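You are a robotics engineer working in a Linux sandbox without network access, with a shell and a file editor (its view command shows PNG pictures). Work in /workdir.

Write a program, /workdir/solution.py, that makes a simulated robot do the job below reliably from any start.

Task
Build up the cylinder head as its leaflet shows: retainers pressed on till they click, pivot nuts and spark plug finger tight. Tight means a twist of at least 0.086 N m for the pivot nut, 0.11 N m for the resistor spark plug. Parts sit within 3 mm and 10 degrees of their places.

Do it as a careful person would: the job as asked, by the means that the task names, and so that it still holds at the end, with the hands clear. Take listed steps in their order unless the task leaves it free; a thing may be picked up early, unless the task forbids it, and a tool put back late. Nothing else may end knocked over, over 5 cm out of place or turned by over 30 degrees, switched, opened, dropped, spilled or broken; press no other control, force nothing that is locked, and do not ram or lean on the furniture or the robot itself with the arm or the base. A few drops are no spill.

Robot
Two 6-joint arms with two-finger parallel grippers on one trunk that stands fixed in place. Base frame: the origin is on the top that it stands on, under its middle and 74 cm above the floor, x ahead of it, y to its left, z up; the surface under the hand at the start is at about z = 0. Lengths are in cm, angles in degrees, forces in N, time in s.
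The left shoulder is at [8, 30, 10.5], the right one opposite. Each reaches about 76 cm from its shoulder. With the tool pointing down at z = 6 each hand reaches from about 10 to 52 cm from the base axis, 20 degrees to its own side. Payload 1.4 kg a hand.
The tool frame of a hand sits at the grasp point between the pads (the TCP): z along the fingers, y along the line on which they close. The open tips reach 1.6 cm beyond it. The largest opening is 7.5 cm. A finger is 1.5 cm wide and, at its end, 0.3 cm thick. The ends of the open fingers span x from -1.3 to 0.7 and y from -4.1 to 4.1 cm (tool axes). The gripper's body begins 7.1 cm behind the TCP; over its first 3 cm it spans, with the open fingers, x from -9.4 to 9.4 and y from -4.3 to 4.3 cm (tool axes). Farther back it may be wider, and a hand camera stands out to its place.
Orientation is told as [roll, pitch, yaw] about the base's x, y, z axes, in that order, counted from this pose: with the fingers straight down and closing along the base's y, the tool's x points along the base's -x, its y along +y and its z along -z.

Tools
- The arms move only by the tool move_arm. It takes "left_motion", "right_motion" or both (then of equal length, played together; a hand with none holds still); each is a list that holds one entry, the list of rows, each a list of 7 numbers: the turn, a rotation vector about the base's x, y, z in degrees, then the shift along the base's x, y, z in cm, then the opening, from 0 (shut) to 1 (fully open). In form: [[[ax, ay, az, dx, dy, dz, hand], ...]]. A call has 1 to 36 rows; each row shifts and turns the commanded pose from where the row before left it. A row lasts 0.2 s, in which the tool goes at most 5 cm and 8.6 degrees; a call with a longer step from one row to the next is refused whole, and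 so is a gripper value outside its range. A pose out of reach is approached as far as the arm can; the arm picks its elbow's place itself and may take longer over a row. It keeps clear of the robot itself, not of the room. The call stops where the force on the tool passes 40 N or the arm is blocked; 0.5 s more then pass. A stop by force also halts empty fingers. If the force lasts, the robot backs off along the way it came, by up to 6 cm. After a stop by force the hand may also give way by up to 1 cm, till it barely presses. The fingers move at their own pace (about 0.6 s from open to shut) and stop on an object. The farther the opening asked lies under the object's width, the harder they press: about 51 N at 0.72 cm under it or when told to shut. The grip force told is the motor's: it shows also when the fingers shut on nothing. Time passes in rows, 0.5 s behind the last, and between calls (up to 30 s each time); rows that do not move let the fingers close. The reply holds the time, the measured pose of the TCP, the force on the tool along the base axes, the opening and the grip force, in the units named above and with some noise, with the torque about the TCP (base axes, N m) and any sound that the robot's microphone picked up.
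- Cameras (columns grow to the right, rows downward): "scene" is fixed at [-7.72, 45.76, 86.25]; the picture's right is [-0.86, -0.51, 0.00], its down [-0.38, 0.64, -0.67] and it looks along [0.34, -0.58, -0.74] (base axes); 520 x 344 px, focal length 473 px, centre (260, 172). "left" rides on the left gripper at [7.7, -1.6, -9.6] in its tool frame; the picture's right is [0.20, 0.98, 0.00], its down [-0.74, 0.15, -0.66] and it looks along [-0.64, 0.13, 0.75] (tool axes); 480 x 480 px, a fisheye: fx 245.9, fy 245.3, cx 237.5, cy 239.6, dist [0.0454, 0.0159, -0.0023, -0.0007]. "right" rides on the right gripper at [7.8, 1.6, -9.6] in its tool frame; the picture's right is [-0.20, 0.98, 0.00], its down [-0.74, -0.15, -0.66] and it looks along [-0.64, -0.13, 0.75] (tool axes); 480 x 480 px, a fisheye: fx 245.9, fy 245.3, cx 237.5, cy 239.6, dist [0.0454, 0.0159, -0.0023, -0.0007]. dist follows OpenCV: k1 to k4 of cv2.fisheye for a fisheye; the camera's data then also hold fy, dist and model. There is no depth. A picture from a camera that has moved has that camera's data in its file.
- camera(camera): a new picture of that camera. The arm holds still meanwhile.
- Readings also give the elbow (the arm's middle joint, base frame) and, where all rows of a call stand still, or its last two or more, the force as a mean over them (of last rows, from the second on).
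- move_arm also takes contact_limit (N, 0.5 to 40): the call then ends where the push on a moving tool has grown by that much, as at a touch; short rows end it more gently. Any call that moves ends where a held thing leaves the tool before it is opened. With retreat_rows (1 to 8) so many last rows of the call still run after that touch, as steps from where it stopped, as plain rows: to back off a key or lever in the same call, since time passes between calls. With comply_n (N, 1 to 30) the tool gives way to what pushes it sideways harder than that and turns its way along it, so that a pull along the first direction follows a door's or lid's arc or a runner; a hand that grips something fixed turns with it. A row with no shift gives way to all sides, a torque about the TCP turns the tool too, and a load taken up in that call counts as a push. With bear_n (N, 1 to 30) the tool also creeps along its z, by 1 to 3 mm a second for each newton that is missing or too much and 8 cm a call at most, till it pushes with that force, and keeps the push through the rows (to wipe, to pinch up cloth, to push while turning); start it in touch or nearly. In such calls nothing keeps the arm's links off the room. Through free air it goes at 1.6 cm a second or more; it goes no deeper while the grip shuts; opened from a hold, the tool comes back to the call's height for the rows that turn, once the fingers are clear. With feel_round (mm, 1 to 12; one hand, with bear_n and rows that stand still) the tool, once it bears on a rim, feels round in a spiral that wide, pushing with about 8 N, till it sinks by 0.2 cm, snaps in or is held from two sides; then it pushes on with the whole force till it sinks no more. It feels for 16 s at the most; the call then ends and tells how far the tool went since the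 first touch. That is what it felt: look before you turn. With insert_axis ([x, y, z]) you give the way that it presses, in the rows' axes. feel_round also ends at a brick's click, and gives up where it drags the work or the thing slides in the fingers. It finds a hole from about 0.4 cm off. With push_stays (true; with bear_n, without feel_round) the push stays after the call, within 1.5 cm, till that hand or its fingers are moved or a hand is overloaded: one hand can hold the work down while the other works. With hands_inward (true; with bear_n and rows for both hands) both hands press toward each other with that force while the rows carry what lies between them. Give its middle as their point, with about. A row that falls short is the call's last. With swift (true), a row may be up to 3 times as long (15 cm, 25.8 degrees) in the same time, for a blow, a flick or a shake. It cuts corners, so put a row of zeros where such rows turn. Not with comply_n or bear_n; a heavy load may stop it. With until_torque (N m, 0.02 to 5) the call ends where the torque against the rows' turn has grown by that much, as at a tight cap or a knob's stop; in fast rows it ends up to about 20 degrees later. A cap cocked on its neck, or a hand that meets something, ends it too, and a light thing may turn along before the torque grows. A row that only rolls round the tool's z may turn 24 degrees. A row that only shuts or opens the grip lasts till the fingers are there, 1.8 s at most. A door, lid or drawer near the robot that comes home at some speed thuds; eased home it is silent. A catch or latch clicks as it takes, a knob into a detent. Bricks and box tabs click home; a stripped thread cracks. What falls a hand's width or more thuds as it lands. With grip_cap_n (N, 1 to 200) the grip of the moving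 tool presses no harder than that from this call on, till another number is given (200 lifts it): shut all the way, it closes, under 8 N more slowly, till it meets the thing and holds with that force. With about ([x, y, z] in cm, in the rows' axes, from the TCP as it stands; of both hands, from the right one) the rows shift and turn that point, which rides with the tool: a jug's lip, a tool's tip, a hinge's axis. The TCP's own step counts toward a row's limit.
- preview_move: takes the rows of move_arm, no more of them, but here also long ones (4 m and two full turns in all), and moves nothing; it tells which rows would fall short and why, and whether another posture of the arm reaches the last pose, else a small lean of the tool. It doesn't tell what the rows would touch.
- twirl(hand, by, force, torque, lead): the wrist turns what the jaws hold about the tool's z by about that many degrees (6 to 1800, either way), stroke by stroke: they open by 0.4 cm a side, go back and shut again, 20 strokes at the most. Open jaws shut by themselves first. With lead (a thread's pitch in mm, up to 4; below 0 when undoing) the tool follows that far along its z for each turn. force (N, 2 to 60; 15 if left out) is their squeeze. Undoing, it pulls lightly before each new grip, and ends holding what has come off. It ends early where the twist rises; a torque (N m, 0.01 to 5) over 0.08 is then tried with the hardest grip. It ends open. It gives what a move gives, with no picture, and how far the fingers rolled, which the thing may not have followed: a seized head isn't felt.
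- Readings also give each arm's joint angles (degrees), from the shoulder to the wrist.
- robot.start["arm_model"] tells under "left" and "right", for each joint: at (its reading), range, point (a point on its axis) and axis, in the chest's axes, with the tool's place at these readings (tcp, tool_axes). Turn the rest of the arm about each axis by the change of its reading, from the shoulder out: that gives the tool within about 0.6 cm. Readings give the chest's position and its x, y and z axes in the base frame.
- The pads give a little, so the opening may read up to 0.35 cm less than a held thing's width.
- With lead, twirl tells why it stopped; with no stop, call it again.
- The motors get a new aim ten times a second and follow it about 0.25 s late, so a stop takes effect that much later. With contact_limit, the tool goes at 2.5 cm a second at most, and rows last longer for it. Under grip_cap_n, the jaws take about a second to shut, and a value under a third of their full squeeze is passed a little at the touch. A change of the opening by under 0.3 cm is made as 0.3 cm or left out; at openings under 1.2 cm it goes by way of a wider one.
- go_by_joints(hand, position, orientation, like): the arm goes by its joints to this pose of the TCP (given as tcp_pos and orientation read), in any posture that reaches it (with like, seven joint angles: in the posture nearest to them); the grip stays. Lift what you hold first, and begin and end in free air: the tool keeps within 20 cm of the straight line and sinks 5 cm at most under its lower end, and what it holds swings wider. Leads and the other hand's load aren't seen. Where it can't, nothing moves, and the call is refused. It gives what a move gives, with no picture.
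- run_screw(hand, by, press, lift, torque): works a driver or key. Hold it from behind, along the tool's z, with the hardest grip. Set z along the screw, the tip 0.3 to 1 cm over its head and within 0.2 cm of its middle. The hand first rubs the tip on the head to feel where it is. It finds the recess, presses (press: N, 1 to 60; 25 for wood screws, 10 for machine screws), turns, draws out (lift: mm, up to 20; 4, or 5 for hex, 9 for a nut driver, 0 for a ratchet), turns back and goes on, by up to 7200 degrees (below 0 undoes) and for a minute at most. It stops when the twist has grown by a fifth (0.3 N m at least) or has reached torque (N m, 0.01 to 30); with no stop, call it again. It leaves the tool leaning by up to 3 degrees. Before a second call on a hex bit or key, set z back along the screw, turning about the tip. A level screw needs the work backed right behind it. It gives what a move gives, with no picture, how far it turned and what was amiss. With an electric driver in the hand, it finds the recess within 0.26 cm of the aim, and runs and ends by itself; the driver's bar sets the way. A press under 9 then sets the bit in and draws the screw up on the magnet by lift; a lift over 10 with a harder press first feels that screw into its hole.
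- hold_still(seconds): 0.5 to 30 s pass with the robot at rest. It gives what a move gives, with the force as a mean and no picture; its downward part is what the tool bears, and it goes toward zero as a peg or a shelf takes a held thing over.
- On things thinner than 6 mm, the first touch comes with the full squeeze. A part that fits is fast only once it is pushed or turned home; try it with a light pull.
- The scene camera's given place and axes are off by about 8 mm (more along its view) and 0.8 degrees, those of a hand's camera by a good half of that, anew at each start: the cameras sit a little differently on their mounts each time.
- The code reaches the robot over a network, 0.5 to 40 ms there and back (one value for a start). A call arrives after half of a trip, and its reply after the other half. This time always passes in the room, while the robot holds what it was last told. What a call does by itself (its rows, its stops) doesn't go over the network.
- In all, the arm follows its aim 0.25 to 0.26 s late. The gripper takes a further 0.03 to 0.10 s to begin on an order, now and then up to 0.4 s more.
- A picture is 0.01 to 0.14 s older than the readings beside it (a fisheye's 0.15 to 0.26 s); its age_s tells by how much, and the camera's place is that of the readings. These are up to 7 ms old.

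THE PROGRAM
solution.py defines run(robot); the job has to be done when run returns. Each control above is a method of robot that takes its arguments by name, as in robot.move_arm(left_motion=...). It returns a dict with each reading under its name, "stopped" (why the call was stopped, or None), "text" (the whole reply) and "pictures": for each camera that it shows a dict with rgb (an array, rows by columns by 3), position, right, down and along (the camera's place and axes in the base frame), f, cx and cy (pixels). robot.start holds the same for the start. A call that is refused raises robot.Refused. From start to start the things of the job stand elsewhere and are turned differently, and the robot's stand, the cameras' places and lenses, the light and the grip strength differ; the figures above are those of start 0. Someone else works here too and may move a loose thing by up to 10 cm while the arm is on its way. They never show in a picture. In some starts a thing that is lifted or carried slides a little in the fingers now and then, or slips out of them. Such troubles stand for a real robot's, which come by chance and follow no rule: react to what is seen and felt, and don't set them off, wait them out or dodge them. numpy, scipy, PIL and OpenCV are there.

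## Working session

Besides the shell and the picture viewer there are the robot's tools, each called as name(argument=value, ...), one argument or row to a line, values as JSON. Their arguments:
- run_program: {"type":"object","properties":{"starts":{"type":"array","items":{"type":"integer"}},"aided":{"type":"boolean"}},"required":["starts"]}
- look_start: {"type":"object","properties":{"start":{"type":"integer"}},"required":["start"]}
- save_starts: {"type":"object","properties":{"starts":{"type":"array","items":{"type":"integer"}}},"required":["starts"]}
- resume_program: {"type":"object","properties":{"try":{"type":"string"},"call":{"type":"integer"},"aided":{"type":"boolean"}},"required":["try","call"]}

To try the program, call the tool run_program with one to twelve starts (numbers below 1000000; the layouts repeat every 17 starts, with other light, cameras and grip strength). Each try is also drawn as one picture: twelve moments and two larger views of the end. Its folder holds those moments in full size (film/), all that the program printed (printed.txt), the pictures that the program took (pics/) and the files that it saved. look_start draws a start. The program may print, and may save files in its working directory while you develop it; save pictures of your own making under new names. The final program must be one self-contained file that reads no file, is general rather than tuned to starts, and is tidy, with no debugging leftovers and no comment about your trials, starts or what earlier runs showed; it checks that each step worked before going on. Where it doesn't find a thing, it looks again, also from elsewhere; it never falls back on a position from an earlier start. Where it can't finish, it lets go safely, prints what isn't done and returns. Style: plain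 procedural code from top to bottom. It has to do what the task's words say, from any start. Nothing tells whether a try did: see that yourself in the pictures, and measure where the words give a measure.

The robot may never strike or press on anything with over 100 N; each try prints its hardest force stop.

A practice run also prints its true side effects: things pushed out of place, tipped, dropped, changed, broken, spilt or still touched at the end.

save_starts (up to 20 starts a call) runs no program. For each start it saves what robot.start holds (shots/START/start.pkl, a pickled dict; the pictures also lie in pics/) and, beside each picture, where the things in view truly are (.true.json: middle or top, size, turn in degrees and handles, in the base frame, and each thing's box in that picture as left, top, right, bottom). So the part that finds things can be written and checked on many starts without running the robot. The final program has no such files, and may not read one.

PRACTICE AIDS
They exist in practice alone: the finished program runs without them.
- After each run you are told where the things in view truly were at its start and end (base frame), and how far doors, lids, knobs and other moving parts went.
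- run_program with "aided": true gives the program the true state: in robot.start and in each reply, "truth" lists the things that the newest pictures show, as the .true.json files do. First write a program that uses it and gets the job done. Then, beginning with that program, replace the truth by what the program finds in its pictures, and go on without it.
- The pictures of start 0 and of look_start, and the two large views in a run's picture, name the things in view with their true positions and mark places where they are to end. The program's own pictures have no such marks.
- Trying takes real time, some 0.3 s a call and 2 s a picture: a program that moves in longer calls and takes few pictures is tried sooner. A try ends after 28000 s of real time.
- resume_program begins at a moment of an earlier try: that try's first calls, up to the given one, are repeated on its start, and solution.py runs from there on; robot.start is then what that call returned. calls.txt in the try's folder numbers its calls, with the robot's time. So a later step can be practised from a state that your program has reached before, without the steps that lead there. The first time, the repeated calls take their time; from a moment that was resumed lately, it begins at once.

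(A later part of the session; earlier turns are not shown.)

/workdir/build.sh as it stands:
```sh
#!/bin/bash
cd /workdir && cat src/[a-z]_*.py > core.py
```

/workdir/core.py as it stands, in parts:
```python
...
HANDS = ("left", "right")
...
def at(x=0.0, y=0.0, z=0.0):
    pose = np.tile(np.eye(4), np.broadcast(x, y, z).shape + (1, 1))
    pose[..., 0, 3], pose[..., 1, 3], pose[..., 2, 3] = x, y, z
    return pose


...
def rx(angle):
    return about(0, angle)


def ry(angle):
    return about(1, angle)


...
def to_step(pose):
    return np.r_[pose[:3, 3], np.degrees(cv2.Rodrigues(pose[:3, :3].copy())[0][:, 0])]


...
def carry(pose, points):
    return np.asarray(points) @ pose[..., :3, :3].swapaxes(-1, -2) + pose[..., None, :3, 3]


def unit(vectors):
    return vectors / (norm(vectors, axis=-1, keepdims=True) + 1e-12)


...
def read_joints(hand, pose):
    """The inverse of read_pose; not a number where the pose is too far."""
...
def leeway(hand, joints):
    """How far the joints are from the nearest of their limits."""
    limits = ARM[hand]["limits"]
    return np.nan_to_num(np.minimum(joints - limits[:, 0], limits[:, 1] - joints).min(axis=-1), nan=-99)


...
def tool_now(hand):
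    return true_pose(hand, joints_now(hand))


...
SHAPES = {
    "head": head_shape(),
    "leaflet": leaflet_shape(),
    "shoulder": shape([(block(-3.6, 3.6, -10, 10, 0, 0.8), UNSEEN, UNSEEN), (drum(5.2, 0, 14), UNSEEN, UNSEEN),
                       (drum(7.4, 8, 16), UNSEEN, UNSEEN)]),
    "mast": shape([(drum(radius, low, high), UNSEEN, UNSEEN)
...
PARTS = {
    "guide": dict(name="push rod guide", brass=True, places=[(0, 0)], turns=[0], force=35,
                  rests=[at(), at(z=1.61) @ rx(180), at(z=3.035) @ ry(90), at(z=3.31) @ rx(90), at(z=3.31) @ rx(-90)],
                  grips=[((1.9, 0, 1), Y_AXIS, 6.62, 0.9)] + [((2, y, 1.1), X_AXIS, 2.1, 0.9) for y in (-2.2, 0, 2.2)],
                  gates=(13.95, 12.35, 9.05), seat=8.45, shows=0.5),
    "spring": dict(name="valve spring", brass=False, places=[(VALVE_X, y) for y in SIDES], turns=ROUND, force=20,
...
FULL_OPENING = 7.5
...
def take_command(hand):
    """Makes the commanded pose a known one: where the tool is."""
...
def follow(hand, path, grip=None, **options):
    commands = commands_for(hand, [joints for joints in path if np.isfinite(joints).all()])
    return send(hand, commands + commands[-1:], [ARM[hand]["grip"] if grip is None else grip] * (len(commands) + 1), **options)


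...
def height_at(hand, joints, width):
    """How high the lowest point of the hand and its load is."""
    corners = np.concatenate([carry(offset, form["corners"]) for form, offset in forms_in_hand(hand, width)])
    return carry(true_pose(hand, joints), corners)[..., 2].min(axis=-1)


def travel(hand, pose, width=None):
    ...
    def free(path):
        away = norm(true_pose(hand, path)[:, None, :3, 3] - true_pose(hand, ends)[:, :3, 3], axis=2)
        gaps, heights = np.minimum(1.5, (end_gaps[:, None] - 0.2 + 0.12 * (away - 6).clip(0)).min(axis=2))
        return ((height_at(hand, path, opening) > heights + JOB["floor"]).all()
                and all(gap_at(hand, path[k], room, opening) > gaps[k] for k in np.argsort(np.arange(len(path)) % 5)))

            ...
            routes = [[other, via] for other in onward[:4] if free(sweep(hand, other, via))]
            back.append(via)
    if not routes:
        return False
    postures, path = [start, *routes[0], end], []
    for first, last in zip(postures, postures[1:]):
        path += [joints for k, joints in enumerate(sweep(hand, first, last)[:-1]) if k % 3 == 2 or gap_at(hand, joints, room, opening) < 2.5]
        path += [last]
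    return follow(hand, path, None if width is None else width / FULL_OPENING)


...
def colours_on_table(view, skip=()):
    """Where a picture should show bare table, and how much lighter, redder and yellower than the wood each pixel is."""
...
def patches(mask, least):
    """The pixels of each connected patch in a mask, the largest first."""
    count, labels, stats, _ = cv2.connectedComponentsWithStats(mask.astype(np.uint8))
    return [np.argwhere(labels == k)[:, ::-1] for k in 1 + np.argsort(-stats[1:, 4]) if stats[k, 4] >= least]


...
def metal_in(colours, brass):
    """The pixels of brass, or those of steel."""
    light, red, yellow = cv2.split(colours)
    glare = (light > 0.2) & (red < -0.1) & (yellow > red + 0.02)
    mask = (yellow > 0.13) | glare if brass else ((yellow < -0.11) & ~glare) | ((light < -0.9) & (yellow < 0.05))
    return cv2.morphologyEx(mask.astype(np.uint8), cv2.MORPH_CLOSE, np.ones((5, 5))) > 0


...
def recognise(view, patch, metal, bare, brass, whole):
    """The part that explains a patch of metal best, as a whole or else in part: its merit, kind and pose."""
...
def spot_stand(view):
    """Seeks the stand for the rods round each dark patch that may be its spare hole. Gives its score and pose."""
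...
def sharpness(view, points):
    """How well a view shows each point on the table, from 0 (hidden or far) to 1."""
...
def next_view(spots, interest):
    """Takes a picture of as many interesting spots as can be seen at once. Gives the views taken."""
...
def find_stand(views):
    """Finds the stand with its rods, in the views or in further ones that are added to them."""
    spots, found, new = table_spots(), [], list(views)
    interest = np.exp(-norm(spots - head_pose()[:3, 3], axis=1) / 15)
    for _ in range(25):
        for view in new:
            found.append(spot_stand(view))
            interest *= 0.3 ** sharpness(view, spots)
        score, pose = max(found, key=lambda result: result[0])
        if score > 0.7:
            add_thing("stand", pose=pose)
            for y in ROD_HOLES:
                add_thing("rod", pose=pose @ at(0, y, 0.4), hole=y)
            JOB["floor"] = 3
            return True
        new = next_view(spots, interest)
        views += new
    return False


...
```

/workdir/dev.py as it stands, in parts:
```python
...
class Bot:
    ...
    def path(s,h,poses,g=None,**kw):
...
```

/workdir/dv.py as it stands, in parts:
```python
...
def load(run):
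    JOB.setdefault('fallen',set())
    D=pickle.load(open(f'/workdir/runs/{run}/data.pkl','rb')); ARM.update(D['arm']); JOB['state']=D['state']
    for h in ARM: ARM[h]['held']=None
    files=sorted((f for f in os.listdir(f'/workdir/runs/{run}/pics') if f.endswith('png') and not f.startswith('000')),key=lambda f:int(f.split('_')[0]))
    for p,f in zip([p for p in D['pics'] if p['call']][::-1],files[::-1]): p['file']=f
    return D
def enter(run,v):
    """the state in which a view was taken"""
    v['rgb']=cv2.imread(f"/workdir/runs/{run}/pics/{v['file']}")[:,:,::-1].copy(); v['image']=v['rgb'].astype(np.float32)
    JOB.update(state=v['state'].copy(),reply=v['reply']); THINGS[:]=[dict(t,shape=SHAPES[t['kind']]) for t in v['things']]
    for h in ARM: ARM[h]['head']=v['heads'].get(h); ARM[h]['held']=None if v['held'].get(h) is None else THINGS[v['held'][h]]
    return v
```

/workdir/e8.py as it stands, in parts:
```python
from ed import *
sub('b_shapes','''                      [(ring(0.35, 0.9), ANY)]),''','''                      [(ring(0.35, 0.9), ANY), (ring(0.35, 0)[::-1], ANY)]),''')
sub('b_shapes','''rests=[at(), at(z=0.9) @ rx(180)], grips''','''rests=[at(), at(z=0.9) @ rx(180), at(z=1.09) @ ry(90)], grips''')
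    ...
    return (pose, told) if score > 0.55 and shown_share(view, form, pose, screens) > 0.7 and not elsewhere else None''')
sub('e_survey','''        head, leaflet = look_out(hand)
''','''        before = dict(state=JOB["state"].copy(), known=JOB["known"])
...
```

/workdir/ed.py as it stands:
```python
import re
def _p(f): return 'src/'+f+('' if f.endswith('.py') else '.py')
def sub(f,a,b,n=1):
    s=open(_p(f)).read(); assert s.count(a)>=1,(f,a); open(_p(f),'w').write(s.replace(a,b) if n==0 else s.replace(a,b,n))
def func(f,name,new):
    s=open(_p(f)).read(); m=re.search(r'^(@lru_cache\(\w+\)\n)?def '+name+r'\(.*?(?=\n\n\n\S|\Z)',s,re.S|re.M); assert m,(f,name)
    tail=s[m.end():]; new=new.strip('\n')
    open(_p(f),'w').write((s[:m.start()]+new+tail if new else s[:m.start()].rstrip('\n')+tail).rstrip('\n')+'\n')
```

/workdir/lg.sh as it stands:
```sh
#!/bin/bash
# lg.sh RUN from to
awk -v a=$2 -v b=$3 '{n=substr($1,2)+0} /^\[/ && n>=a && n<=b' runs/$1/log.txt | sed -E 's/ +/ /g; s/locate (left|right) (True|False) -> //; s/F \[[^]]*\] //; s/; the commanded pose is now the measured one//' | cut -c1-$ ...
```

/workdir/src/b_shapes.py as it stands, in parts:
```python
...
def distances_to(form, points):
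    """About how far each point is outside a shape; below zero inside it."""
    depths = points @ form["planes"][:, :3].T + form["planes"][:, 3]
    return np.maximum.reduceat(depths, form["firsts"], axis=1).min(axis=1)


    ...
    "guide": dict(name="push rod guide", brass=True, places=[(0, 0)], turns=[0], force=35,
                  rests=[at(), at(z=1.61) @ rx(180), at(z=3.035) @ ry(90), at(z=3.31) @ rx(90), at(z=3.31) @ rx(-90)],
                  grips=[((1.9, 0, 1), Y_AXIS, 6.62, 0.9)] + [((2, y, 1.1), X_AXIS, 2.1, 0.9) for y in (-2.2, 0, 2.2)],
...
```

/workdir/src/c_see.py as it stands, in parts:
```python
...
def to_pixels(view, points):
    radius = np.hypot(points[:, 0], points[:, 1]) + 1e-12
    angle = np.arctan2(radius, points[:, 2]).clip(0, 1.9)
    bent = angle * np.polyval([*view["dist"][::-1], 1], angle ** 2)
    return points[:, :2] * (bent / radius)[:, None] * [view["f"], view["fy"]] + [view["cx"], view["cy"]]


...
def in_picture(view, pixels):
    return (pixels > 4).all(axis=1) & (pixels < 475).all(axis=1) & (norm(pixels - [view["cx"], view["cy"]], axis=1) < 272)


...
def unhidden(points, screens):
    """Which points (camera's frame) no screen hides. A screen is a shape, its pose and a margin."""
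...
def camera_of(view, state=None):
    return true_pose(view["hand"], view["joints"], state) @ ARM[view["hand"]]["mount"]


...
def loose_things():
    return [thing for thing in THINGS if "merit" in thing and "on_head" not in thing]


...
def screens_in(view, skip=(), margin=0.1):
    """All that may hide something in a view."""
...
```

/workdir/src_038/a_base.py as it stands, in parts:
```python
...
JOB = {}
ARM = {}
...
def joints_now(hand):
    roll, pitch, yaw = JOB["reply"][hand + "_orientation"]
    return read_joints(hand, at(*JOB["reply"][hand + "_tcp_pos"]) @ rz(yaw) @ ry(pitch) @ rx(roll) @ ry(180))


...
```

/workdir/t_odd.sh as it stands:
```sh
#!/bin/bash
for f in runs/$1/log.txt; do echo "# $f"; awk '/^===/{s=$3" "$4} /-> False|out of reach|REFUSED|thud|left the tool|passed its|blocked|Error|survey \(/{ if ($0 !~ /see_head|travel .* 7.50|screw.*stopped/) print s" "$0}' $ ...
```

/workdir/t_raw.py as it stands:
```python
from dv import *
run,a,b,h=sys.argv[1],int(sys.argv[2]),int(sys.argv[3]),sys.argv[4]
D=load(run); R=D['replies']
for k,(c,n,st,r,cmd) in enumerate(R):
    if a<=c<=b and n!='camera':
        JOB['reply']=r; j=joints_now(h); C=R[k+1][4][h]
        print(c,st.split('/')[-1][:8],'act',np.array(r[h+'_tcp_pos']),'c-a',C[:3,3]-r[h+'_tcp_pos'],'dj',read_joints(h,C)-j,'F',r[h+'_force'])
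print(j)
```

```bash
cd /workdir; sed -n 150,172p src/a_base.py; python - <<'E'
from dv import *
D=load('041_start77')
for c,n,st,r,cmd in D['replies']:
    if (53<=c<=60 or c in(1200,)) and 'right_joint angles' in r: JOB['reply']=r; print(c,n,r['right_joint angles'],r['right_tcp_pos'],r['right_orientation'],joints_now('right'))
print(ARM['right']['limits'].T)
d=pickle.load(open('shots/0/start.pkl','rb')); print(d['arm_model']['right']['range'],d['arm_model']['right']['at'])
E
grep -E "^ *(55|56|57)[ .:]" runs/041_start77/calls.txt | cut -c1-200; grep -l "can't take that pose\|at its end" runs/0{37,38,40,41}_*/log.txt | xargs grep -c "can't take that pose\|at its end"
```

```text
def leeway(hand, joints):
    """How far the joints are from the nearest of their limits."""
    limits = ARM[hand]["limits"]
    return np.nan_to_num(np.minimum(joints - limits[:, 0], limits[:, 1] - joints).min(axis=-1), nan=-99)


def within_limits(hand, joints):
    return np.clip(joints, ARM[hand]["limits"][:, 0] + 0.2, ARM[hand]["limits"][:, 1] - 0.2)


def other_than(hand):
    return HANDS[hand == "left"]


def joints_now(hand):
    roll, pitch, yaw = JOB["reply"][hand + "_orientation"]
    return read_joints(hand, at(*JOB["reply"][hand + "_tcp_pos"]) @ rz(yaw) @ ry(pitch) @ rx(roll) @ ry(180))


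def tool_now(hand):
    return true_pose(hand, joints_now(hand))

53 move_arm [-51.3, -14.9, 0.0, 91.5, 74.5, 89.0, -2.8] [21.94, -49.8, 24.41] [-0.6, -29.0, -48.0] [-51.37 -14.96  77.71  88.26   1.03  -2.94]
55 move_arm [-51.3, -14.9, 0.0, 91.4, 74.5, 89.0, -2.8] [21.94, -49.8, 24.44] [-0.6, -29.0, -48.1] [-51.35 -14.93  77.61  88.33   0.97  -2.84]
56 move_arm [63.5, -54.0, 0.0, 97.9, 80.7, 85.4, -33.2] [11.9, -20.54, 31.06] [-36.1, -45.5, 114.6] [-119.94  -34.84   86.42  183.6    -7.33  144.86]
57 go_by_joints [61.2, -53.9, 0.0, 97.7, 81.4, 82.7, -35.4] [11.67, -20.53, 31.02] [-35.9, -45.1, 115.7] [-120.36  -34.73   86.16  183.25   -8.55  143.69]
58 move_arm [68.4, -53.1, 0.0, 94.6, 87.1, 86.9, -32.3] [10.69, -22.03, 30.71] [-32.0, -42.8, 115.0] [-112.07  -32.48   83.43  180.48   -3.5   147.44]
59 go_by_joints [67.8, -53.1, 0.0, 94.5, 87.4, 85.0, -33.7] [10.34, -21.92, 30.73] [-31.8, -42.8, 116.7] [-111.97  -32.35   83.22  180.38   -4.92  146.42]
60 move_arm [67.1, -53.1, 0.0, 94.4, 87.8, 84.8, -34.2] [10.38, -22.01, 30.64] [-31.7, -42.4, 116.4] [-113.06  -32.41   83.23  180.06   -5.42  145.69]
1200 move_arm [117.6, -56.0, 0.0, 20.2, 80.5, 117.7, -30.2] [24.57, -44.63, 53.92] [-173.8, -50.7, -107.2] [-62.45  30.14  40.75 244.45  27.71 149.76]
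[[-148.01  -88.01  -11.75  -74.24  -88.   -118.01]
 [ 172.99  117.99  161.25  101.76   88.    117.99]]
[[-148.0, 173.0], [-88.0, 118.0], [0.0, 0.0], [2.0, 175.0], [-88.0, 88.0], [2.0, 178.0], [-118.0, 118.0]] [0.46, 26.2, 0.0, 73.57, 82.6, 89.4, 0.58]
55 152.2 s move_arm
56 158.8 s move_arm
57 159.5 s go_by_joints
runs/037_start47/log.txt:1
runs/040_start69/log.txt:1
runs/040_start70/log.txt:1
runs/040_start73/log.txt:1
runs/041_start77/log.txt:396
runs/041_start80/log.txt:1
runs/041_start82/log.txt:1
```

```bash
cd /workdir; for r in 037_start47 040_start69 040_start70 040_start73 041_start80 041_start82; do grep -h "can't take that pose\|at its end" runs/$r/log.txt | sed -E 's/ +/ /g; s/hand out of reach, approached as far as the arm can//' | cut -c1-190; done; python - <<'E'
from ed import *
func('a_base','leeway','''def leeway(hand, joints):
    """How far the joints are from the nearest of their limits, and the wrist from passing over the base's axis."""
    arm = ARM[hand]
    out = arm["shoulder"][0] + np.sin(np.radians(np.cumsum(joints[..., 1:4], axis=-1))) @ arm["links"]
    room = np.minimum(joints - arm["limits"][:, 0], arm["limits"][:, 1] - joints).min(axis=-1)
    return np.nan_to_num(np.minimum(room, 4 * (out - 2.5)), nan=-99)''')
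sub('d_move','''        return ((height_at(hand, path, opening) > heights + JOB["floor"]).all()
''','''        return (leeway(hand, path).min() > min(leeway(hand, start), 0) - 1 and (height_at(hand, path, opening) > heights + JOB["floor"]).all()
''')
sub('e_survey','''    for _ in range(25):
        for view in new:
            found.append(spot_stand(view))
            interest *= 0.3 ** sharpness(view, spots)
        score, pose = max(found, key=lambda result: result[0])
        if score > 0.7:''','''    for number in range(25):
        for view in new:
            found.append(spot_stand(view))
            interest *= 0.3 ** sharpness(view, spots)
        score, pose = max(found, key=lambda result: result[0])
        if score > 0.7 - 0.007 * number:''')
sub('e_survey','''        new = next_view(spots, interest)
        views += new''','''        hinted = score > 0.5 and number % 2 == 0
        new = next_view(spots, interest + (norm(spots - pose[:3, 3], axis=1) < 6) if hinted else interest)
        views += new''')
E
./build.sh; ./lg.sh 041_start76 1123 1160 | grep -v "^\[[0-9]*\] *\(see_on\|feel\)" | head -20; grep -A14 "1128\] survey\|113[0-9]\] survey" runs/041_start76/log.txt | grep spring | cut -c1-150; grep -h "40 N\|force" runs/041_start7[68]/log.txt | grep "!" | cut -c1-220
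```

```text
[283] ! move_arm survey/next_view/travel ['left : row 9 (row 9: joint 6 at its end (1 is at the shoulder); short by 0.4 cm and 7.0 degrees)']
[718] ! move_arm survey/next_view/park/travel ['right : row 4 (row 4: joint 4 at its end (1 is at the shoulder); short by 0.7 cm and 3.0 degrees)']
[65] ! move_arm survey/next_view/travel ["left : row 16 (row 16: the arm can't take that pose from this posture; short by 1.6 cm and 6.0 degrees)"]
[425] ! move_arm let_go/rise ['right : row 2 (row 2: joint 4 at its end (1 is at the shoulder); short by 0.4 cm and 0.0 degrees)']
[572] ! move_arm let_go/rise ['right : row 3 (row 3: joint 4 at its end (1 is at the shoulder); short by 1.3 cm and 2.0 degrees)']
[1255] ! move_arm pick/rise ['right : row 1 (row 1: joint 6 at its end (1 is at the shoulder); short by 0.7 cm and 7.0 degrees)']
[1123] RESULT spring 0 calls 17 True T[34.1, -6.1, 15.5] y28.0 t0 z[14.0, 17.0]
[1131] survey (spring) [24. 28.8 6.25] -> None 
[1131] choose_move spring (-2.50,-2.10) -> (8.97,left,{},None) at [25.35 30.05 1.1 ] lean 30 skew 0.0 w 2.1 
[1131] choose_move spring (-2.50,-2.10) -> (7.86,left,{},None) at [25.35 30.05 1.1 ] lean 40 skew 0.0 w 2.1 
[1136] ! move_arm pick/reach_for/settle ["left hand out of reach, approached as far as the arm can: row 4 (row 4: the arm would meet the robot's body;
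[1138] pick left spring {} -> False w 3.3 T[24.0, 30.2, 1.5] y109.0 t0 z[0.0, 3.0] (2s)
[1138] choose_move spring (-2.50,-2.10) -> (24.14,left,{},[ 18. -14. 0.]) at [25.59 29.83 1.1 ] lean 40 skew 3.0 w 2.1 
[1138] choose_move spring (-2.50,-2.10) -> (10.97,left,{},None) at [25.59 29.83 1.1 ] lean 30 skew 0.0 w 2.1 
[1143] ! move_arm pick/rise ['stopped in row 8 (left hand): the force on the tool passed its limit at 40 N (the readings are from after the stop)']
[1143] pick left spring {} -> False w 3.3 T[24.2, 30.3, 1.5] y111.0 t0 z[0.0, 3.0] (2s)
[1143] choose_move spring (-2.50,-2.10) -> (13.57,left,{},None) at [26.18 29.31 1.1 ] lean 30 skew 0.0 w 2.1 
[1143] choose_move spring (-2.50,-2.10) -> (10.68,left,{},None) at [26.18 29.31 1.1 ] lean 45 skew 0.0 w 2.1 
[1157] pick left spring {} -> True w 1.82 T[24.6, 30.8, 5.0] y111.0 t1 z[3.5, 6.5] (4s)
[1159] RESULT spring 1 calls 33 True T[34.0, -6.2, 18.1] y-70.0 t88 z[16.6, 19.5]
[1131] survey (spring) [24.   28.8   6.25] -> None 
      spring [47.38 18.38  1.5 ] 3.00 T[46.8, 18.7, 1.5] y-127.0 t0 z[0.0, 3.0]
      spring [25.35 30.05  1.1 ] 1.60 T[24.0, 30.2, 1.5] y109.0 t0 z[0.0, 3.0] (4s)
[1131] choose_move spring (-2.50,-2.10) -> (8.97,left,{},None) at [25.35 30.05  1.1 ] lean 30 skew 0.0 w 2.1 
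[1131] choose_move spring (-2.50,-2.10) -> (7.86,left,{},None) at [25.35 30.05  1.1 ] lean 40 skew 0.0 w 2.1 
[1133]   see_on_table left spring 25 -> True 0.58 [25.51 29.79  1.1 ] 
[1143]   ! move_arm pick/rise ['stopped in row 8 (left hand): the force on the tool passed its limit at 40 N (the readings are from after the stop); the commanded pose is now the measured one']
[380]    ! move_arm pick/reach_for/feel_table ['stopped in row 11 (left hand): the force on the tool passed its limit at 40 N (the readings are from after the stop); the commanded pose is now the measured one']
```

```bash
cd /workdir; python t_raw.py 041_start76 1139 1145 left | cut -c1-170; ./lg.sh 041_start78 374 395 170; python t_raw.py 041_start78 377 381 left | cut -c1-170
```

```text
1139 travel act [25.06 30.58  4.58] c-a [ 0.93 -1.37  1.28] dj [-14.04  52.84 -40.08  38.87  16.7  -20.16] F [-1.3, -0.2, -1.3]
1141 reach_fo act [25.75 30.49  3.99] c-a [ 0.87 -1.51  1.25] dj [-15.01  52.04 -41.05  40.12  18.22 -21.58] F [-0.5, 0.3, -0.9]
1143 rise act [25.73 32.28  4.88] c-a [-0.  0. -0.] dj [ 0. -0.  0.  0.  0.  0.] F [-0.3, 1.1, 1.2]
1144 travel act [25.72 32.28  4.87] c-a [0.01 0.   0.01] dj [-0.12 -0.12 -0.01 -0.05  0.13 -0.13] F [-0.3, -0.4, -0.2]
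1145 travel act [24.52 29.37  4.74] c-a [0.15 0.1  0.26] dj [-0.13  0.44 -0.86  0.43  0.28 -0.13] F [-1.2, -0.3, -1.3]
[ 24.63 -37.1  138.98  56.27 -41.06  52.88]
[374] inspect guide -> None tilt 90 [34.04 29.34 2. ] T[34.8, 29.0, 2.0] y143.0 t90 z[0.0, 4.0] (5s)
[374] choose_move guide (0,0) -> (12.71,left,{},None) at [34.04 29.34 2. ] lean 40 skew 0.0 w 6.62 
[377] see_on_table left guide 25 -> True 0.59 [34.13 29.18 2. ] 
[379] see_on_table left guide 8 -> True 0.59 [34.11 29.21 2. ] 
[380] ! move_arm pick/reach_for/feel_table ['stopped in row 11 (left hand): the force on the tool passed its limit at 40 N (the readings are from after the stop)']
[380] feel_table left guide -> False 0.74 
[381] pick left guide {} -> False w 7.5 T[34.8, 29.0, 2.0] y143.0 t90 z[0.0, 4.0] 
[381] choose_move guide (0,0) -> (15.71,left,{},None) at [34.11 29.21 2. ] lean 40 skew 0.0 w 6.62 
[384] see_on_table left guide 25 -> True 0.62 [34.18 29.14 2. ] 
[386] see_on_table left guide 8 -> True 0.62 [34.21 29.21 2. ] 
[388] feel_table left guide -> True 2.28 
[389] see_on_table left guide 5 -> True 0.67 [34.08 29.28 2.36] 
[393] pick left guide {} -> True w 6.57 T[34.7, 29.0, 5.4] y143.0 t90 z[3.3, 7.4] 
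[394] ! move_arm travel ['stopped in row 5 (left hand): the held thing left the tool']
[394] travel left [37.54 6.02 17.27] -> False NO WAY 
[394] RESULT guide 2 no seat
378 reach_fo act [34.07 27.97  4.18] c-a [ 0.   -0.1   0.06] dj [-0.51  0.12  0.21 -0.26  0.77 -0.01] F [0.0, -0.2, 0.7]
380 feel_tab act [34.23 28.16  2.06] c-a [ 0.  0. -0.] dj [ 0. -0.  0. -0.  0.  0.] F [-0.7, 0.6, 0.2]
381 rise act [34.28 28.29  5.07] c-a [-0.  0. -0.] dj [0. 0. 0. 0. 0. 0.] F [-0.1, 0.2, -0.8]
[-32.86   0.64 124.19  51.02  39.32  95.45]
```

```bash
cd /workdir; grep -E "^\[113[4-9]\]|^\[114[0-3]\]" runs/041_start76/log.txt | grep -v "choose_move\|see_on" | cut -c1-330;  python t_raw.py 041_start76 1130 1139 left | cut -c1-170; grep -c REFUSED runs/04[01]_*/log.txt runs/03[78]_*/log.txt | grep -v ":0"; grep -h REFUSED runs/04[01]_*/log.txt runs/03[78]_*/log.txt | sed -E 's/^[^ ]* +//; s/[-0-9.]+/N/g' | sort | uniq -c | cut -c1-250
```

```text
[1136]    ! move_arm pick/reach_for/settle ["left hand out of reach, approached as far as the arm can: row 4 (row 4: the arm would meet the robot's body; short by 0.9 cm and 2.0 degrees)"]
[1138] pick left spring {} -> False F [0.7, -0.4, -0.3] w 3.3 T[24.0, 30.2, 1.5] y109.0 t0 z[0.0, 3.0] (2s)
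[1143]   ! move_arm pick/rise ['stopped in row 8 (left hand): the force on the tool passed its limit at 40 N (the readings are from after the stop); the commanded pose is now the measured one']
[1143] pick left spring {} -> False F [-0.3, 1.1, 1.2] w 3.3 T[24.2, 30.3, 1.5] y111.0 t0 z[0.0, 3.0] (2s)
1130 travel act [13.6  43.77 10.08] c-a [-0.21 -0.82 -0.45] dj [-0.58 -1.58  2.4  -0.73 -0.29 -0.18] F [0.6, -0.1, 0.2]
1132 travel act [23.97 30.69  5.07] c-a [-0.16 -0.82 -0.22] dj [-1.92 -2.01  1.65 -1.17 -0.23 -1.87] F [0.1, 1.0, 0.4]
1134 reach_fo act [24.17 30.54  4.4 ] c-a [-0.35 -0.76 -0.31] dj [-2.95 -2.2   1.5  -0.82  1.63 -3.5 ] F [0.0, 1.7, 1.6]
1136 settle act [23.93 31.38  5.21] c-a [-0.  0. -0.] dj [ 0. -0.  0.  0. -0.  0.] F [-0.9, -0.1, -0.6]
1137 settle act [23.94 31.4   5.23] c-a [-0.01 -0.02 -0.02] dj [ 0.02  0.05  0.02  0.01 -0.09  0.06] F [0.0, 0.0, -0.1]
1138 rise act [23.94 31.4   5.23] c-a [-0.01 -0.02 -0.02] dj [ 0.02  0.05  0.02  0.01 -0.09  0.06] F [0.7, -0.4, -0.3]
1139 travel act [25.06 30.58  4.58] c-a [ 0.93 -1.37  1.28] dj [-14.04  52.84 -40.08  38.87  16.7  -20.16] F [-1.3, -0.2, -1.3]
[  4.19 -27.72 129.81  58.32 -11.09  33.73]
```

```bash
cd /workdir; python - <<'E'
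from dv import *
D=load('041_start76')
for c,n,st,r,cmd in D['replies']:
    if c==1139: print([l for l in r['text'].split('\n') if not l.startswith(('right','chest'))],r['stopped'])
    if 1124<=c<=1143 and 'left_joint angles' in r: print(c,n,st[-20:],r['time_s'],r['left_joint angles'],r['left_tcp_pos'],r['left_force'],read_joints('left',cmd['left']).round(0))
E
```

```text
1124 move_arm travel 2616.9 [-51.8, -12.4, 0.0, 89.6, 80.7, 87.9, 0.1] [21.23, 48.35, 23.61] [-0.1, 0.2, -0.7] [ 51. -14.  77.  95.  -1.  -0.]
1125 move_arm let_go 2618.2 [-51.8, -12.4, 0.0, 89.6, 80.7, 87.9, 0.1] [21.23, 48.35, 23.62] [0.8, 0.1, 0.0] [ 51. -14.  77.  95.  -1.  -0.]
1126 move_arm let_go/rise 2619.8 [-51.8, -12.4, 0.0, 89.6, 80.7, 87.9, 0.1] [21.23, 48.35, 23.62] [0.7, 0.9, -0.5] [ 51. -14.  77.  95.  -1.  -0.]
1127 move_arm vey/next_view/travel 2624.5 [-51.8, -12.4, 0.0, 89.6, 80.7, 87.9, 0.1] [21.22, 48.35, 23.64] [0.0, 0.6, -0.3] [ 51. -14.  77.  95.  -1.  -0.]
1129 move_arm ext_view/park/travel 2634.4 [-51.8, -12.4, 0.0, 89.5, 80.8, 87.9, 0.1] [21.22, 48.35, 23.66] [0.6, 0.1, 0.6] [ 51. -14.  77.  95.  -1.  -0.]
1130 move_arm vey/next_view/travel 2636.2 [-59.0, -7.5, 0.0, 119.1, 77.9, 85.2, -26.9] [13.6, 43.77, 10.08] [0.6, -0.1, 0.2] [ 51. -14.  77.  95.  -1.  -0.]
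1132 move_arm pick/travel 2643.9 [-24.5, -36.7, 0.0, 150.0, 46.1, 54.5, -52.0] [23.97, 30.69, 5.07] [0.1, 1.0, 0.4] [ 58.  -9. 108.  91.  -5.  27.]
1134 move_arm pick/reach_for 2646.2 [-22.7, -38.6, 0.0, 152.6, 41.9, 56.5, -46.0] [24.17, 30.54, 4.4] [0.0, 1.7, 1.6] [ 23. -39. 138.  59. -36.  50.]
1136 move_arm ick/reach_for/settle 2648.8 [-21.6, -42.2, 0.0, 151.7, 43.0, 61.9, -40.0] [23.93, 31.38, 5.21] [-0.9, -0.1, -0.6] [ 20. -41. 140.  55. -32.  43.]
1137 go_by_joints ick/reach_for/settle 2649.5 [-21.7, -42.3, 0.0, 151.7, 43.0, 61.9, -40.0] [23.94, 31.4, 5.23] [0.0, 0.0, -0.1] [ 22. -42. 138.  57. -28.  40.]
1138 move_arm pick/rise 2650.4 [-21.7, -42.3, 0.0, 151.7, 43.0, 61.9, -40.0] [23.94, 31.4, 5.23] [0.7, -0.4, -0.3] [ 22. -42. 138.  57. -28.  40.]
['time_s: 2658.6', 'left_tcp_pos: [25.06, 30.58, 4.58]', 'left_orientation: [2.2, -22.3, -31.9]', 'left_force: [-1.3, -0.2, -1.3]', 'left_wrist_torque: [-0.01, -0.02, -0.03]', 'left_grip_width: 3.3', 'left_grasp_force: 0.1', 'left_joint angles: [-4.2, -27.7, 0.0, 143.6, 44.5, 78.8, -33.8]', 'left_elbow: [-4.31, 29.2, 33.9]', "left joints allow a turn about the tool's z of: [90.0, -10.0]"] None
1139 move_arm pick/travel 2658.6 [-4.2, -27.7, 0.0, 143.6, 44.5, 78.8, -33.8] [25.06, 30.58, 4.58] [-1.3, -0.2, -1.3] [ 22. -42. 138.  57. -28.  40.]
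1141 move_arm pick/reach_for 2663.3 [-4.0, -25.4, 0.0, 143.7, 42.4, 78.1, -36.3] [25.75, 30.49, 3.99] [-0.5, 0.3, -0.9] [-10.  25.  90.  97.   6.  14.]
1143 move_arm pick/rise 2666.6 [-48.0, -43.7, 0.0, 165.2, 31.5, 25.9, -70.8] [25.73, 32.28, 4.88] [-0.3, 1.1, 1.2] [-11.  27.  89.  96.   6.  15.]
```

```bash
cd /workdir; cat > t_drift.py <<'E'
from dv import *
import glob
A=[]
for r in sorted(glob.glob('runs/03[78]_*')+glob.glob('runs/04[01]_*')):
    run=os.path.basename(r)
    if run=='041_start77': continue
    D=load(run); R=D['replies']; last={h:0 for h in HANDS}
    for k,(c,n,st,r,cmd) in enumerate(R[:-1]):
        if n=='move_arm' and st.endswith('travel') and R[k+1][2]!=st:
            JOB['reply']=r
            for h in HANDS:
                if norm(R[k+1][4][h]-cmd[h])>1e-6 and 'out of reach' not in r['text'] and not r['stopped']:
                    d=abs(read_joints(h,R[k+1][4][h])-joints_now(h)).max(); A.append(d)
                    if d>2.2 and last[h]<2.2: print(run,c,h,st[-28:],f'{d:.1f}',joints_now(h).round(0))
                    last[h]=d
print(np.percentile(A,[50,90,99,99.5,99.9]),len(A))
E
python t_drift.py | cut -c1-150 | tail -32
```

```text
Traceback (most recent call last):
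  File "/workdir/t_drift.py", line 12, in <module>
    if norm(R[k+1][4][h]-cmd[h])>1e-6 and 'out of reach' not in r['text'] and not r['stopped']:
            ~~~~~~~~~~~~^~~~~~~
TypeError: unsupported operand type(s) for -: 'float' and 'NoneType'
```

```bash
cd /workdir; sed -i "s/if norm(R\[k+1\]/if cmd.get(h) is not None and norm(R[k+1]/" t_drift.py; python t_drift.py | cut -c1-150 > /tmp/o.txt; wc -l /tmp/o.txt; tail -32 /tmp/o.txt
```

```text
147 /tmp/o.txt
041_start79 1388 right make_room/pick/travel 2.4 [-24.   7.  98.  70.   1. -11.]
041_start79 1409 right make_room/pick/travel 2.4 [-24.   7.  97.  71.   1. -11.]
041_start79 1430 right make_room/pick/travel 2.2 [-25.   7.  98.  70.   1. -11.]
041_start79 1472 right make_room/pick/travel 2.6 [-25.   7.  98.  70.   1. -11.]
041_start79 1495 right make_room/pick/travel 2.3 [-25.   8.  97.  71.   1. -11.]
041_start79 1519 right make_room/pick/travel 2.4 [-25.   8.  97.  71.   1. -11.]
041_start79 1541 right make_room/pick/travel 2.3 [-24.   8.  96.  71.   1. -11.]
041_start79 1608 right make_room/pick/travel 2.9 [-27.   9.  95.  71.  -0.   1.]
041_start80 292 right make_room/pick/travel 2.6 [70. 54. 37. 44.  4. -3.]
041_start80 725 right make_room/pick/travel 10.2 [ 10.   0. 116.  82.  41.  46.]
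041_start80 899 right survey/next_view/travel 2.5 [  73.   64.    2.   95.  -20. -102.]
041_start80 1061 right survey/next_view/travel 3.4 [48. 67.  8. 83. 31. 89.]
041_start80 1191 left survey/next_view/travel 2.4 [-25.  41.  46.  84. -16. -61.]
041_start80 1203 left survey/next_view/travel 4.1 [-74.  42.  29.  99.  14. -17.]
041_start80 1437 left survey/next_view/travel 2.9 [-72.  43.  29.  99.  -2. -90.]
041_start80 1457 left survey/next_view/travel 3.0 [-30.  44.  36.  79. -23. -82.]
041_start81 306 right make_room/pick/travel 6.3 [19. 16. 92. 79. 12. 89.]
041_start81 317 left make_room/pick/travel 2.9 [-56.  55.  23.  81.  -4.  11.]
041_start81 827 right travel 4.5 [ 32.  20.  99.  46.  80. 104.]
041_start81 1076 left inspect/travel 2.3 [-28. -24. 123.  74.  -9. -99.]
041_start81 1081 left make_room/pick/travel 2.5 [-18. -23. 129.  69. -46.  85.]
041_start81 1126 left travel 2.7 [-74. -30. 121.  34.  36. -29.]
041_start81 1157 left survey/next_view/travel 2.3 [  2.  23.  59.  92.  -1. -63.]
041_start82 272 right travel 2.4 [ 70.  52.  34.  54. -23.  -4.]
041_start82 442 left travel 2.7 [-55.  36.  34.  89.  28. -48.]
041_start82 517 right travel 3.2 [55. 54. 38. 77. 37. 97.]
041_start82 624 right survey/next_view/travel 2.6 [ 60.  50.  29.  78.  24. 105.]
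041_start82 646 right survey/next_view/travel 3.1 [  68.   56.   12.   95.  -20. -105.]
041_start82 684 right survey/next_view/travel 4.5 [ 65.  60.  19.  76.  23. 113.]
041_start82 1019 right pick/travel 12.0 [-12. -27. 127.  87.  30. -95.]
041_start82 1293 left travel 2.5 [-68.  34.  55.  84.  49. 102.]
[0.83 1.54 4.28 6.83 9.18] 6387
```

```bash
cd /workdir; cat > t_drift2.py <<'E'
from dv import *
import re
seen=0
for l in open('/tmp/o.txt').read().split('\n')[:-2]:
    w=l.split(); run,c,h,d=w[0],int(w[1]),w[2],float(w[4])
    if d<4.2: continue
    D=load(run); R=D['replies']; out=[]; first=None
    for k,(cc,n,st,r,cmd) in enumerate(R[:-1]):
        if cc>=c and n!='camera' and (cc==c or norm(R[k+1][4][h]-cmd[h])>1e-6 or n=='go_by_joints') and len(out)<5:
            JOB['reply']=r; dj=read_joints(h,R[k+1][4][h])-joints_now(h); out.append(f"{cc}:{st.split('/')[-1][:6]} {abs(dj).max():.1f}")
            if first is None: first=dj.round(0).astype(int),(R[k+1][4][h][:3,3]-r[h+'_tcp_pos']).round(1)
    print(run[:3],run[9:],h[0],*first,' '.join(out))
E
python t_drift2.py | cut -c1-170 | tail -30
```

```text
037 47 l [-27   5   9  -2  14  47] [ 1.4  0.  -3.6] 280:travel 46.9 282:rise 49.0 283:travel 0.0 284:travel 0.2 285:travel 0.5
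037 54 r [-5 -1  1 -1  4 -5] [-0.2 -0.2 -0.3] 605:travel 5.5 607:reach_ 0.0 608:reach_ 0.0 610:travel 0.5 611:travel 0.0
037 54 r [ 21   3   4  -3 -16  19] [-0.3 -0.3 -0.8] 625:travel 21.4 627:reach_ 0.0 628:reach_ 0.1 630:travel 0.4 631:travel 0.5
038 61 l [ 0  3 -5  3  0  1] [ 0.1 -0.1 -0.3] 509:travel 4.8 511:travel 0.8 513:travel 1.0 515:travel 0.6 517:reach_ 0.9
038 61 l [ 0  2 -4  2  0  0] [-0.1 -0.3  0.3] 941:travel 4.3 943:travel 0.4 947:travel 0.9 949:travel 0.8 951:travel 0.8
038 63 l [ 0  3 -5  2 -1  0] [ 0.2 -0.2 -0.2] 13:travel 4.5 15:travel 0.5 17:travel 1.0 19:travel 0.7 21:travel 0.8
038 88 r [ 2  3  4 -5  4 -1] [-1.8 -0.2 -2.8] 511:travel 5.3 513:reach_ 6.6 515:settle 6.7 516:settle 0.0 517:settle 1.1
040 69 l [ 0  3 -6  4 -1  1] [ 0.4 -0.2 -0.1] 661:travel 6.2 663:travel 1.3 665:travel 1.5 667:travel 0.7 669:travel 1.6
040 72 r [ 0  3 -7  4 -1  1] [-0.   0.2  0.7] 335:travel 6.7 337:travel 1.1 339:travel 1.1 341:travel 1.1 343:travel 1.3
040 72 r [ 0  1 -4  3  0  0] [-0.3  0.1  1.2] 452:travel 4.3 454:travel 1.8 456:travel 1.5 458:travel 1.2 506:travel 0.9
041 76 l [-14  53 -40  39  17 -20] [ 0.9 -1.4  1.3] 1139:travel 52.8 1141:reach_ 52.0 1143:rise 0.0 1144:travel 0.1 1145:travel 0.9
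041 78 l [-4 -2  2 -1  2  2] [-0.  -0.1 -0.1] 1115:travel 4.2 1117:reach_ 4.5 1119:settle 0.0 1120:settle 0.1 1122:travel 0.5
041 78 l [-5 -2  2 -1  2  3] [-0.  -0.2 -0.1] 1129:travel 5.2 1131:reach_ 5.4 1133:settle 0.0 1134:settle 0.1 1135:rise 0.5
041 78 l [-5 -2  2 -1  2  3] [-0.  -0.1 -0.1] 1143:travel 4.6 1145:reach_ 5.9 1147:settle 0.0 1148:settle 0.1 1150:travel 0.5
041 79 r [ 0  5 -8  4  0  0] [ 0.3  0.6 -0.6] 1038:travel 8.4 1040:travel 1.7 1042:travel 1.6 1044:rise 0.7 1045:travel 1.4
041 80 r [ -2   5   4  -3 -10   6] [-0.8 -2.4 -4.5] 725:travel 10.2 727:reach_ 12.2 729:settle 1.0 730:settle 0.5 731:feel_t 2.8
041 81 r [-1  1 -2 -6 -1  1] [ 3.5  0.7 -0.1] 306:travel 6.3 308:reach_ 8.5 310:settle 8.8 311:settle 11.2 312:settle 12.1
041 81 r [ 0  1 -1  4  1 -4] [-0.2 -0.3 -0. ] 827:travel 4.5 829:travel 1.8 831:set_do 2.3 832:set_do 0.7 834:rise 1.7
041 82 r [ 0  3 -5  2  1  0] [ 0.   0.2 -0.4] 684:travel 4.5 686:travel 0.7 692:travel 1.2 694:travel 1.0 727:travel 1.1
041 82 r [ -5  -3   4  -1   5 -12] [ 0.3  0.3 -0.7] 1019:travel 12.0 1021:reach_ 12.8 1023:settle 11.8 1024:settle 12.5 1025:settle 12.6
```

```bash
cd /workdir; python - <<'E'
from ed import *
sub('d_move','''    return follow(hand, path, None if width is None else width / FULL_OPENING)
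''','''    arrived = follow(hand, path, None if width is None else width / FULL_OPENING)
    if arrived and (norm(to_step(inv(tool_now(hand)) @ pose).reshape(2, 3), axis=1) > (2, 6)).any():
        take_command(hand)
        return False
    return arrived
''')
E
./build.sh; python - <<'E'
from dv import *
from scipy.spatial import Delaunay
rng=np.random.default_rng(0)
for k in('guide','rocker','nut','plug','retainer'):
    f=SHAPES[k]; C=f['corners']; P=rng.uniform(C.min(0),C.max(0),(60000,3)); com=P[distances_to(f,P)<0].mean(0)
    H=ConvexHull(C); E=np.unique(H.equations.round(2),axis=0); seen=set(); print(k,com)
    for e in E:
        n=unit(e[:3]); h=(C@n).max(); F=C[C@n>h-.02]; a=unit(np.cross(n,[.3,.5,.8])); b=np.cross(n,a)
        try: Q=ConvexHull(np.c_[F@a,F@b])
        except Exception: continue
        m=-(Q.equations[:,:2]@[com@a,com@b]+Q.equations[:,2]).max(); tilt=round(np.degrees(np.arccos(-n[2])))
        if m>0 and (tilt,) not in seen:
            if k in('nut','plug','retainer'): seen.add((tilt,))
            print('  up',-n,'tilt',tilt,f'margin {np.degrees(np.arctan2(m,h-com@n)):.0f} deg  h {h:.2f}')
E
./lg.sh 041_start79 399 545 140 | grep -v "see_on\|feel" | head -30
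```

```text
guide [ 1.45 -0.01  0.79]
  up [ 0.59  0.   -0.81] tilt 144 margin 5 deg  h 0.73
  up [-0.  1.  0.] tilt 90 margin 14 deg  h 3.31
  up [-0. -0.  1.] tilt 0 margin 63 deg  h 0.00
  up [ 0.  0. -1.] tilt 180 margin 31 deg  h 1.61
  up [ 0. -1. -0.] tilt 90 margin 13 deg  h 3.31
  up [-1.  0.  0.] tilt 90 margin 27 deg  h 3.03
rocker [ 0.21 -0.    0.66]
  up [1. 0. 0.] tilt 90 margin 2 deg  h 3.06
  up [ 0.    1.   -0.02] tilt 91 margin 4 deg  h 0.94
  up [-0.    0.85  0.53] tilt 58 margin 9 deg  h 0.53
  up [-0.    0.85  0.52] tilt 59 margin 8 deg  h 0.53
  up [-0. -0. -1.] tilt 180 margin 28 deg  h 1.69
  up [-0.   -0.85  0.53] tilt 58 margin 9 deg  h 0.53
  up [-0.   -0.85  0.52] tilt 59 margin 8 deg  h 0.53
  up [ 0.   -1.   -0.02] tilt 91 margin 4 deg  h 0.94
  up [-0.01  1.    0.07] tilt 86 margin 7 deg  h 0.87
  up [-0.01  1.    0.  ] tilt 90 margin 3 deg  h 0.92
  up [-0.01  1.   -0.01] tilt 91 margin 4 deg  h 0.93
  up [-0.01 -1.    0.07] tilt 86 margin 7 deg  h 0.87
  up [-0.01 -1.   -0.  ] tilt 90 margin 3 deg  h 0.92
  up [-0.01 -1.   -0.01] tilt 91 margin 4 deg  h 0.93
  up [-0.02  0.02  1.  ] tilt 2 margin 11 deg  h -0.03
  up [-0.02  0.01  1.  ] tilt 1 margin 35 deg  h -0.03
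  up [-0.02  0.    1.  ] tilt 1 margin 45 deg  h -0.04
  up [-0.02 -0.01  1.  ] tilt 1 margin 34 deg  h -0.03
  up [-0.02 -0.02  1.  ] tilt 2 margin 10 deg  h -0.03
nut [-0.   0.   1.3]
  up [ 1. -0. -0.] tilt 90 margin 11 deg  h 0.75
  up [-0.  0.  1.] tilt 0 margin 23 deg  h 0.00
  up [-0.  0. -1.] tilt 180 margin 35 deg  h 2.36
plug [ 0.   -0.    2.82]
  up [0.99 0.16 0.  ] tilt 90 margin 9 deg  h 1.02
  up [-0.  0.  1.] tilt 0 margin 14 deg  h 0.00
  up [ 0. -0. -1.] tilt 180 margin 3 deg  h 7.30
retainer [0.   0.   0.55]
  up [0.99 0.16 0.  ] tilt 90 margin 0 deg  h 1.08
  up [0.79 0.13 0.6 ] tilt 53 margin 2 deg  h 0.54
  up [ 0. -0.  1.] tilt 0 margin 51 deg  h 0.00
  up [ 0. -0. -1.] tilt 180 margin 71 deg  h 0.90
[399] RESULT rod 0 calls 12 True T[33.9, -1.2, 17.4] y-89.0 t2 z[11.7, 23.2]
[401] ! move_arm let_go ['heard: thud']
[460] travel right [ -7.37 -21.13 9.19] 7.50 -> False NO WAY (4s)
[521] survey (rod) [ 25.88 -24.72 9.87] -> None 
[521] choose_clearing nut -> (left,{}) 
[537] pick left nut {} -> True w 2.28 T[32.3, -16.0, 4.5] y-165.0 t90 z[3.7, 5.3] (4s)
[543] set_down left [28. 27.18 0.86] -> True 
[543] empty_hand left -> None 
[543] make_room rod -> True (5s)
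[543] make_room rod -> False 
[543] RESULT rod 1 NOT FETCHED 141
[543] empty_hand left -> None 
[543] empty_hand right -> None 
[543] choose_move retainer (-2.50,-2.10) -> (4.71,left,{},None) at [36.71 17.75 0.45] lean 15 skew 0.0 w 2.2 
[543] choose_move retainer (-2.50,-2.10) -> (4.86,left,{},None) at [ 3.85 13.07 0.45] lean 10 skew 0.0 w 2.2 
```

```bash
cd /workdir; python - <<'E'
from ed import *
sub('b_shapes','''rests=[at(), at(z=1.61) @ rx(180), at(z=3.035) @ ry(90), at(z=3.31) @ rx(90), at(z=3.31) @ rx(-90)],''','''rests=[at(), at(z=1.61) @ rx(180), at(z=3.035) @ ry(90), at(z=0.73) @ ry(-144), *at(z=3.31) @ rx([90, -90])],''')
E
./build.sh; cat > t_lost.py <<'E'
"""what scan makes of the patch at a true place: RUN from to kind x y"""
from dv import *
run,a,b,kind=sys.argv[1],int(sys.argv[2]),int(sys.argv[3]),sys.argv[4]; c=np.array([float(sys.argv[5]),float(sys.argv[6]),.5]); D=load(run); tiles=[]; JOB['fallen']={kind}; R=int(sys.argv[7]) if len(sys.argv)>7 else 90
for p in D['pics']:
    if a<=p['call']<=b and len(tiles)<12:
        v=enter(run,dict(p)); cam=camera_of(v); px=to_pixels(v,carry(inv(cam),[c])); d=norm(c-cam[:3,3])
        if not in_picture(v,px)[0] or d>36 or not unhidden(carry(inv(cam),[c]),screens_in(v,loose_things()))[0]: continue
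        bare,col=colours_on_table(v,loose_things()); br=PARTS[kind]['brass']; metal=metal_in(col,br)
        P=[(norm(q-px,axis=1).min(),q) for q in patches(metal&bare,12)]; msg='nopatch'
        if P:
            e,q=min(P,key=lambda x:x[0]); m,k,pose=core.recognise(v,q,metal,bare,br,True); msg=f'off {e:.0f}px n {len(q)} {m:.2f} {k}'+(f' tilt {np.degrees(np.arccos(pose[2,2].clip(-1,1))):.0f}' if k else '')
        print(p['call'],f'd {d:.0f} steep {(cam[2,3]-.8)/d:.2f}',msg)
        im=v['rgb'].copy(); im2=im.copy(); im2[metal&bare]=(255,0,255); im2[~bare]//=2
        tiles+=[cv2.resize(cv2.getRectSubPix(x,(2*R,2*R),tuple(map(float,px[0]))),(200,200)) for x in(im,im2)]
while len(tiles)%6: tiles.append(tiles[0]*0)
cv2.imwrite('v/a.png',np.vstack([np.hstack(tiles[i:i+6]) for i in range(0,len(tiles),6)])[:,:,::-1])
E
rm -f v/a.png; python t_lost.py 041_start79 401 521 rod 26.7 -24.5; grep -A14 "521\] survey" runs/041_start79/log.txt | grep -v choose | cut -c1-70 | head -13
```

```text
404 d 26 steep 0.84 off 5px n 506 1.25 rod tilt 90
408 d 20 steep 0.94 off 6px n 910 1.00 rod tilt 90
420 d 31 steep 0.68 off 3px n 374 0.68 plug tilt 90
422 d 23 steep 0.86 off 3px n 486 0.63 plug tilt 90
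434 d 29 steep 0.90 off 2px n 441 1.13 rod tilt 90
445 d 26 steep 0.79 off 6px n 733 1.10 rod tilt 90
[521] survey (rod) [ 25.88 -24.72   9.87] -> None 
      rocker [20.21 10.49  0.84] 3.00 T[21.5, 10.1, 0.9] y-77.0 t0 z[0
      spring [15.38  3.67  1.5 ] 1.59 T[16.3, 3.6, 1.5] y146.0 t0 z[0.
      retainer [36.71 17.75  0.45] 1.81 T[38.3, 16.9, 0.5] y128.0 t0 z
      spring [18.48 16.25  1.5 ] 1.51 T[19.8, 15.7, 1.5] y-3.0 t0 z[0.
      rocker [ 31.91 -40.13   0.84] 2.00 T[31.9, -40.1, 0.9] y-90.0 t0
      nut [ 31.59 -15.44   0.75] 1.68 T[32.3, -15.7, 0.8] y-168.0 t90 
      nut [27.19 -8.72  0.75] 1.73 T[28.2, -8.6, 0.8] y21.0 t90 z[0.0,
      plug [39.36  8.4   0.97] 1.68 T[40.5, 7.9, 0.9] y37.0 t92 z[-0.1
      retainer [ 3.85 13.07  0.45] 1.76 T[5.1, 12.9, 0.5] y121.0 t0 z[
      guide [32.25 39.9   0.81] 1.64 T[33.7, 39.1, 0.8] y0.0 t0 z[0.0,
[524]    see_on_table left nut 25 -> True 0.77 [ 31.35 -15.52   0.75] 
[526]    see_on_table left nut 8 -> True 0.71 [ 31.25 -15.36   0.75] 
```

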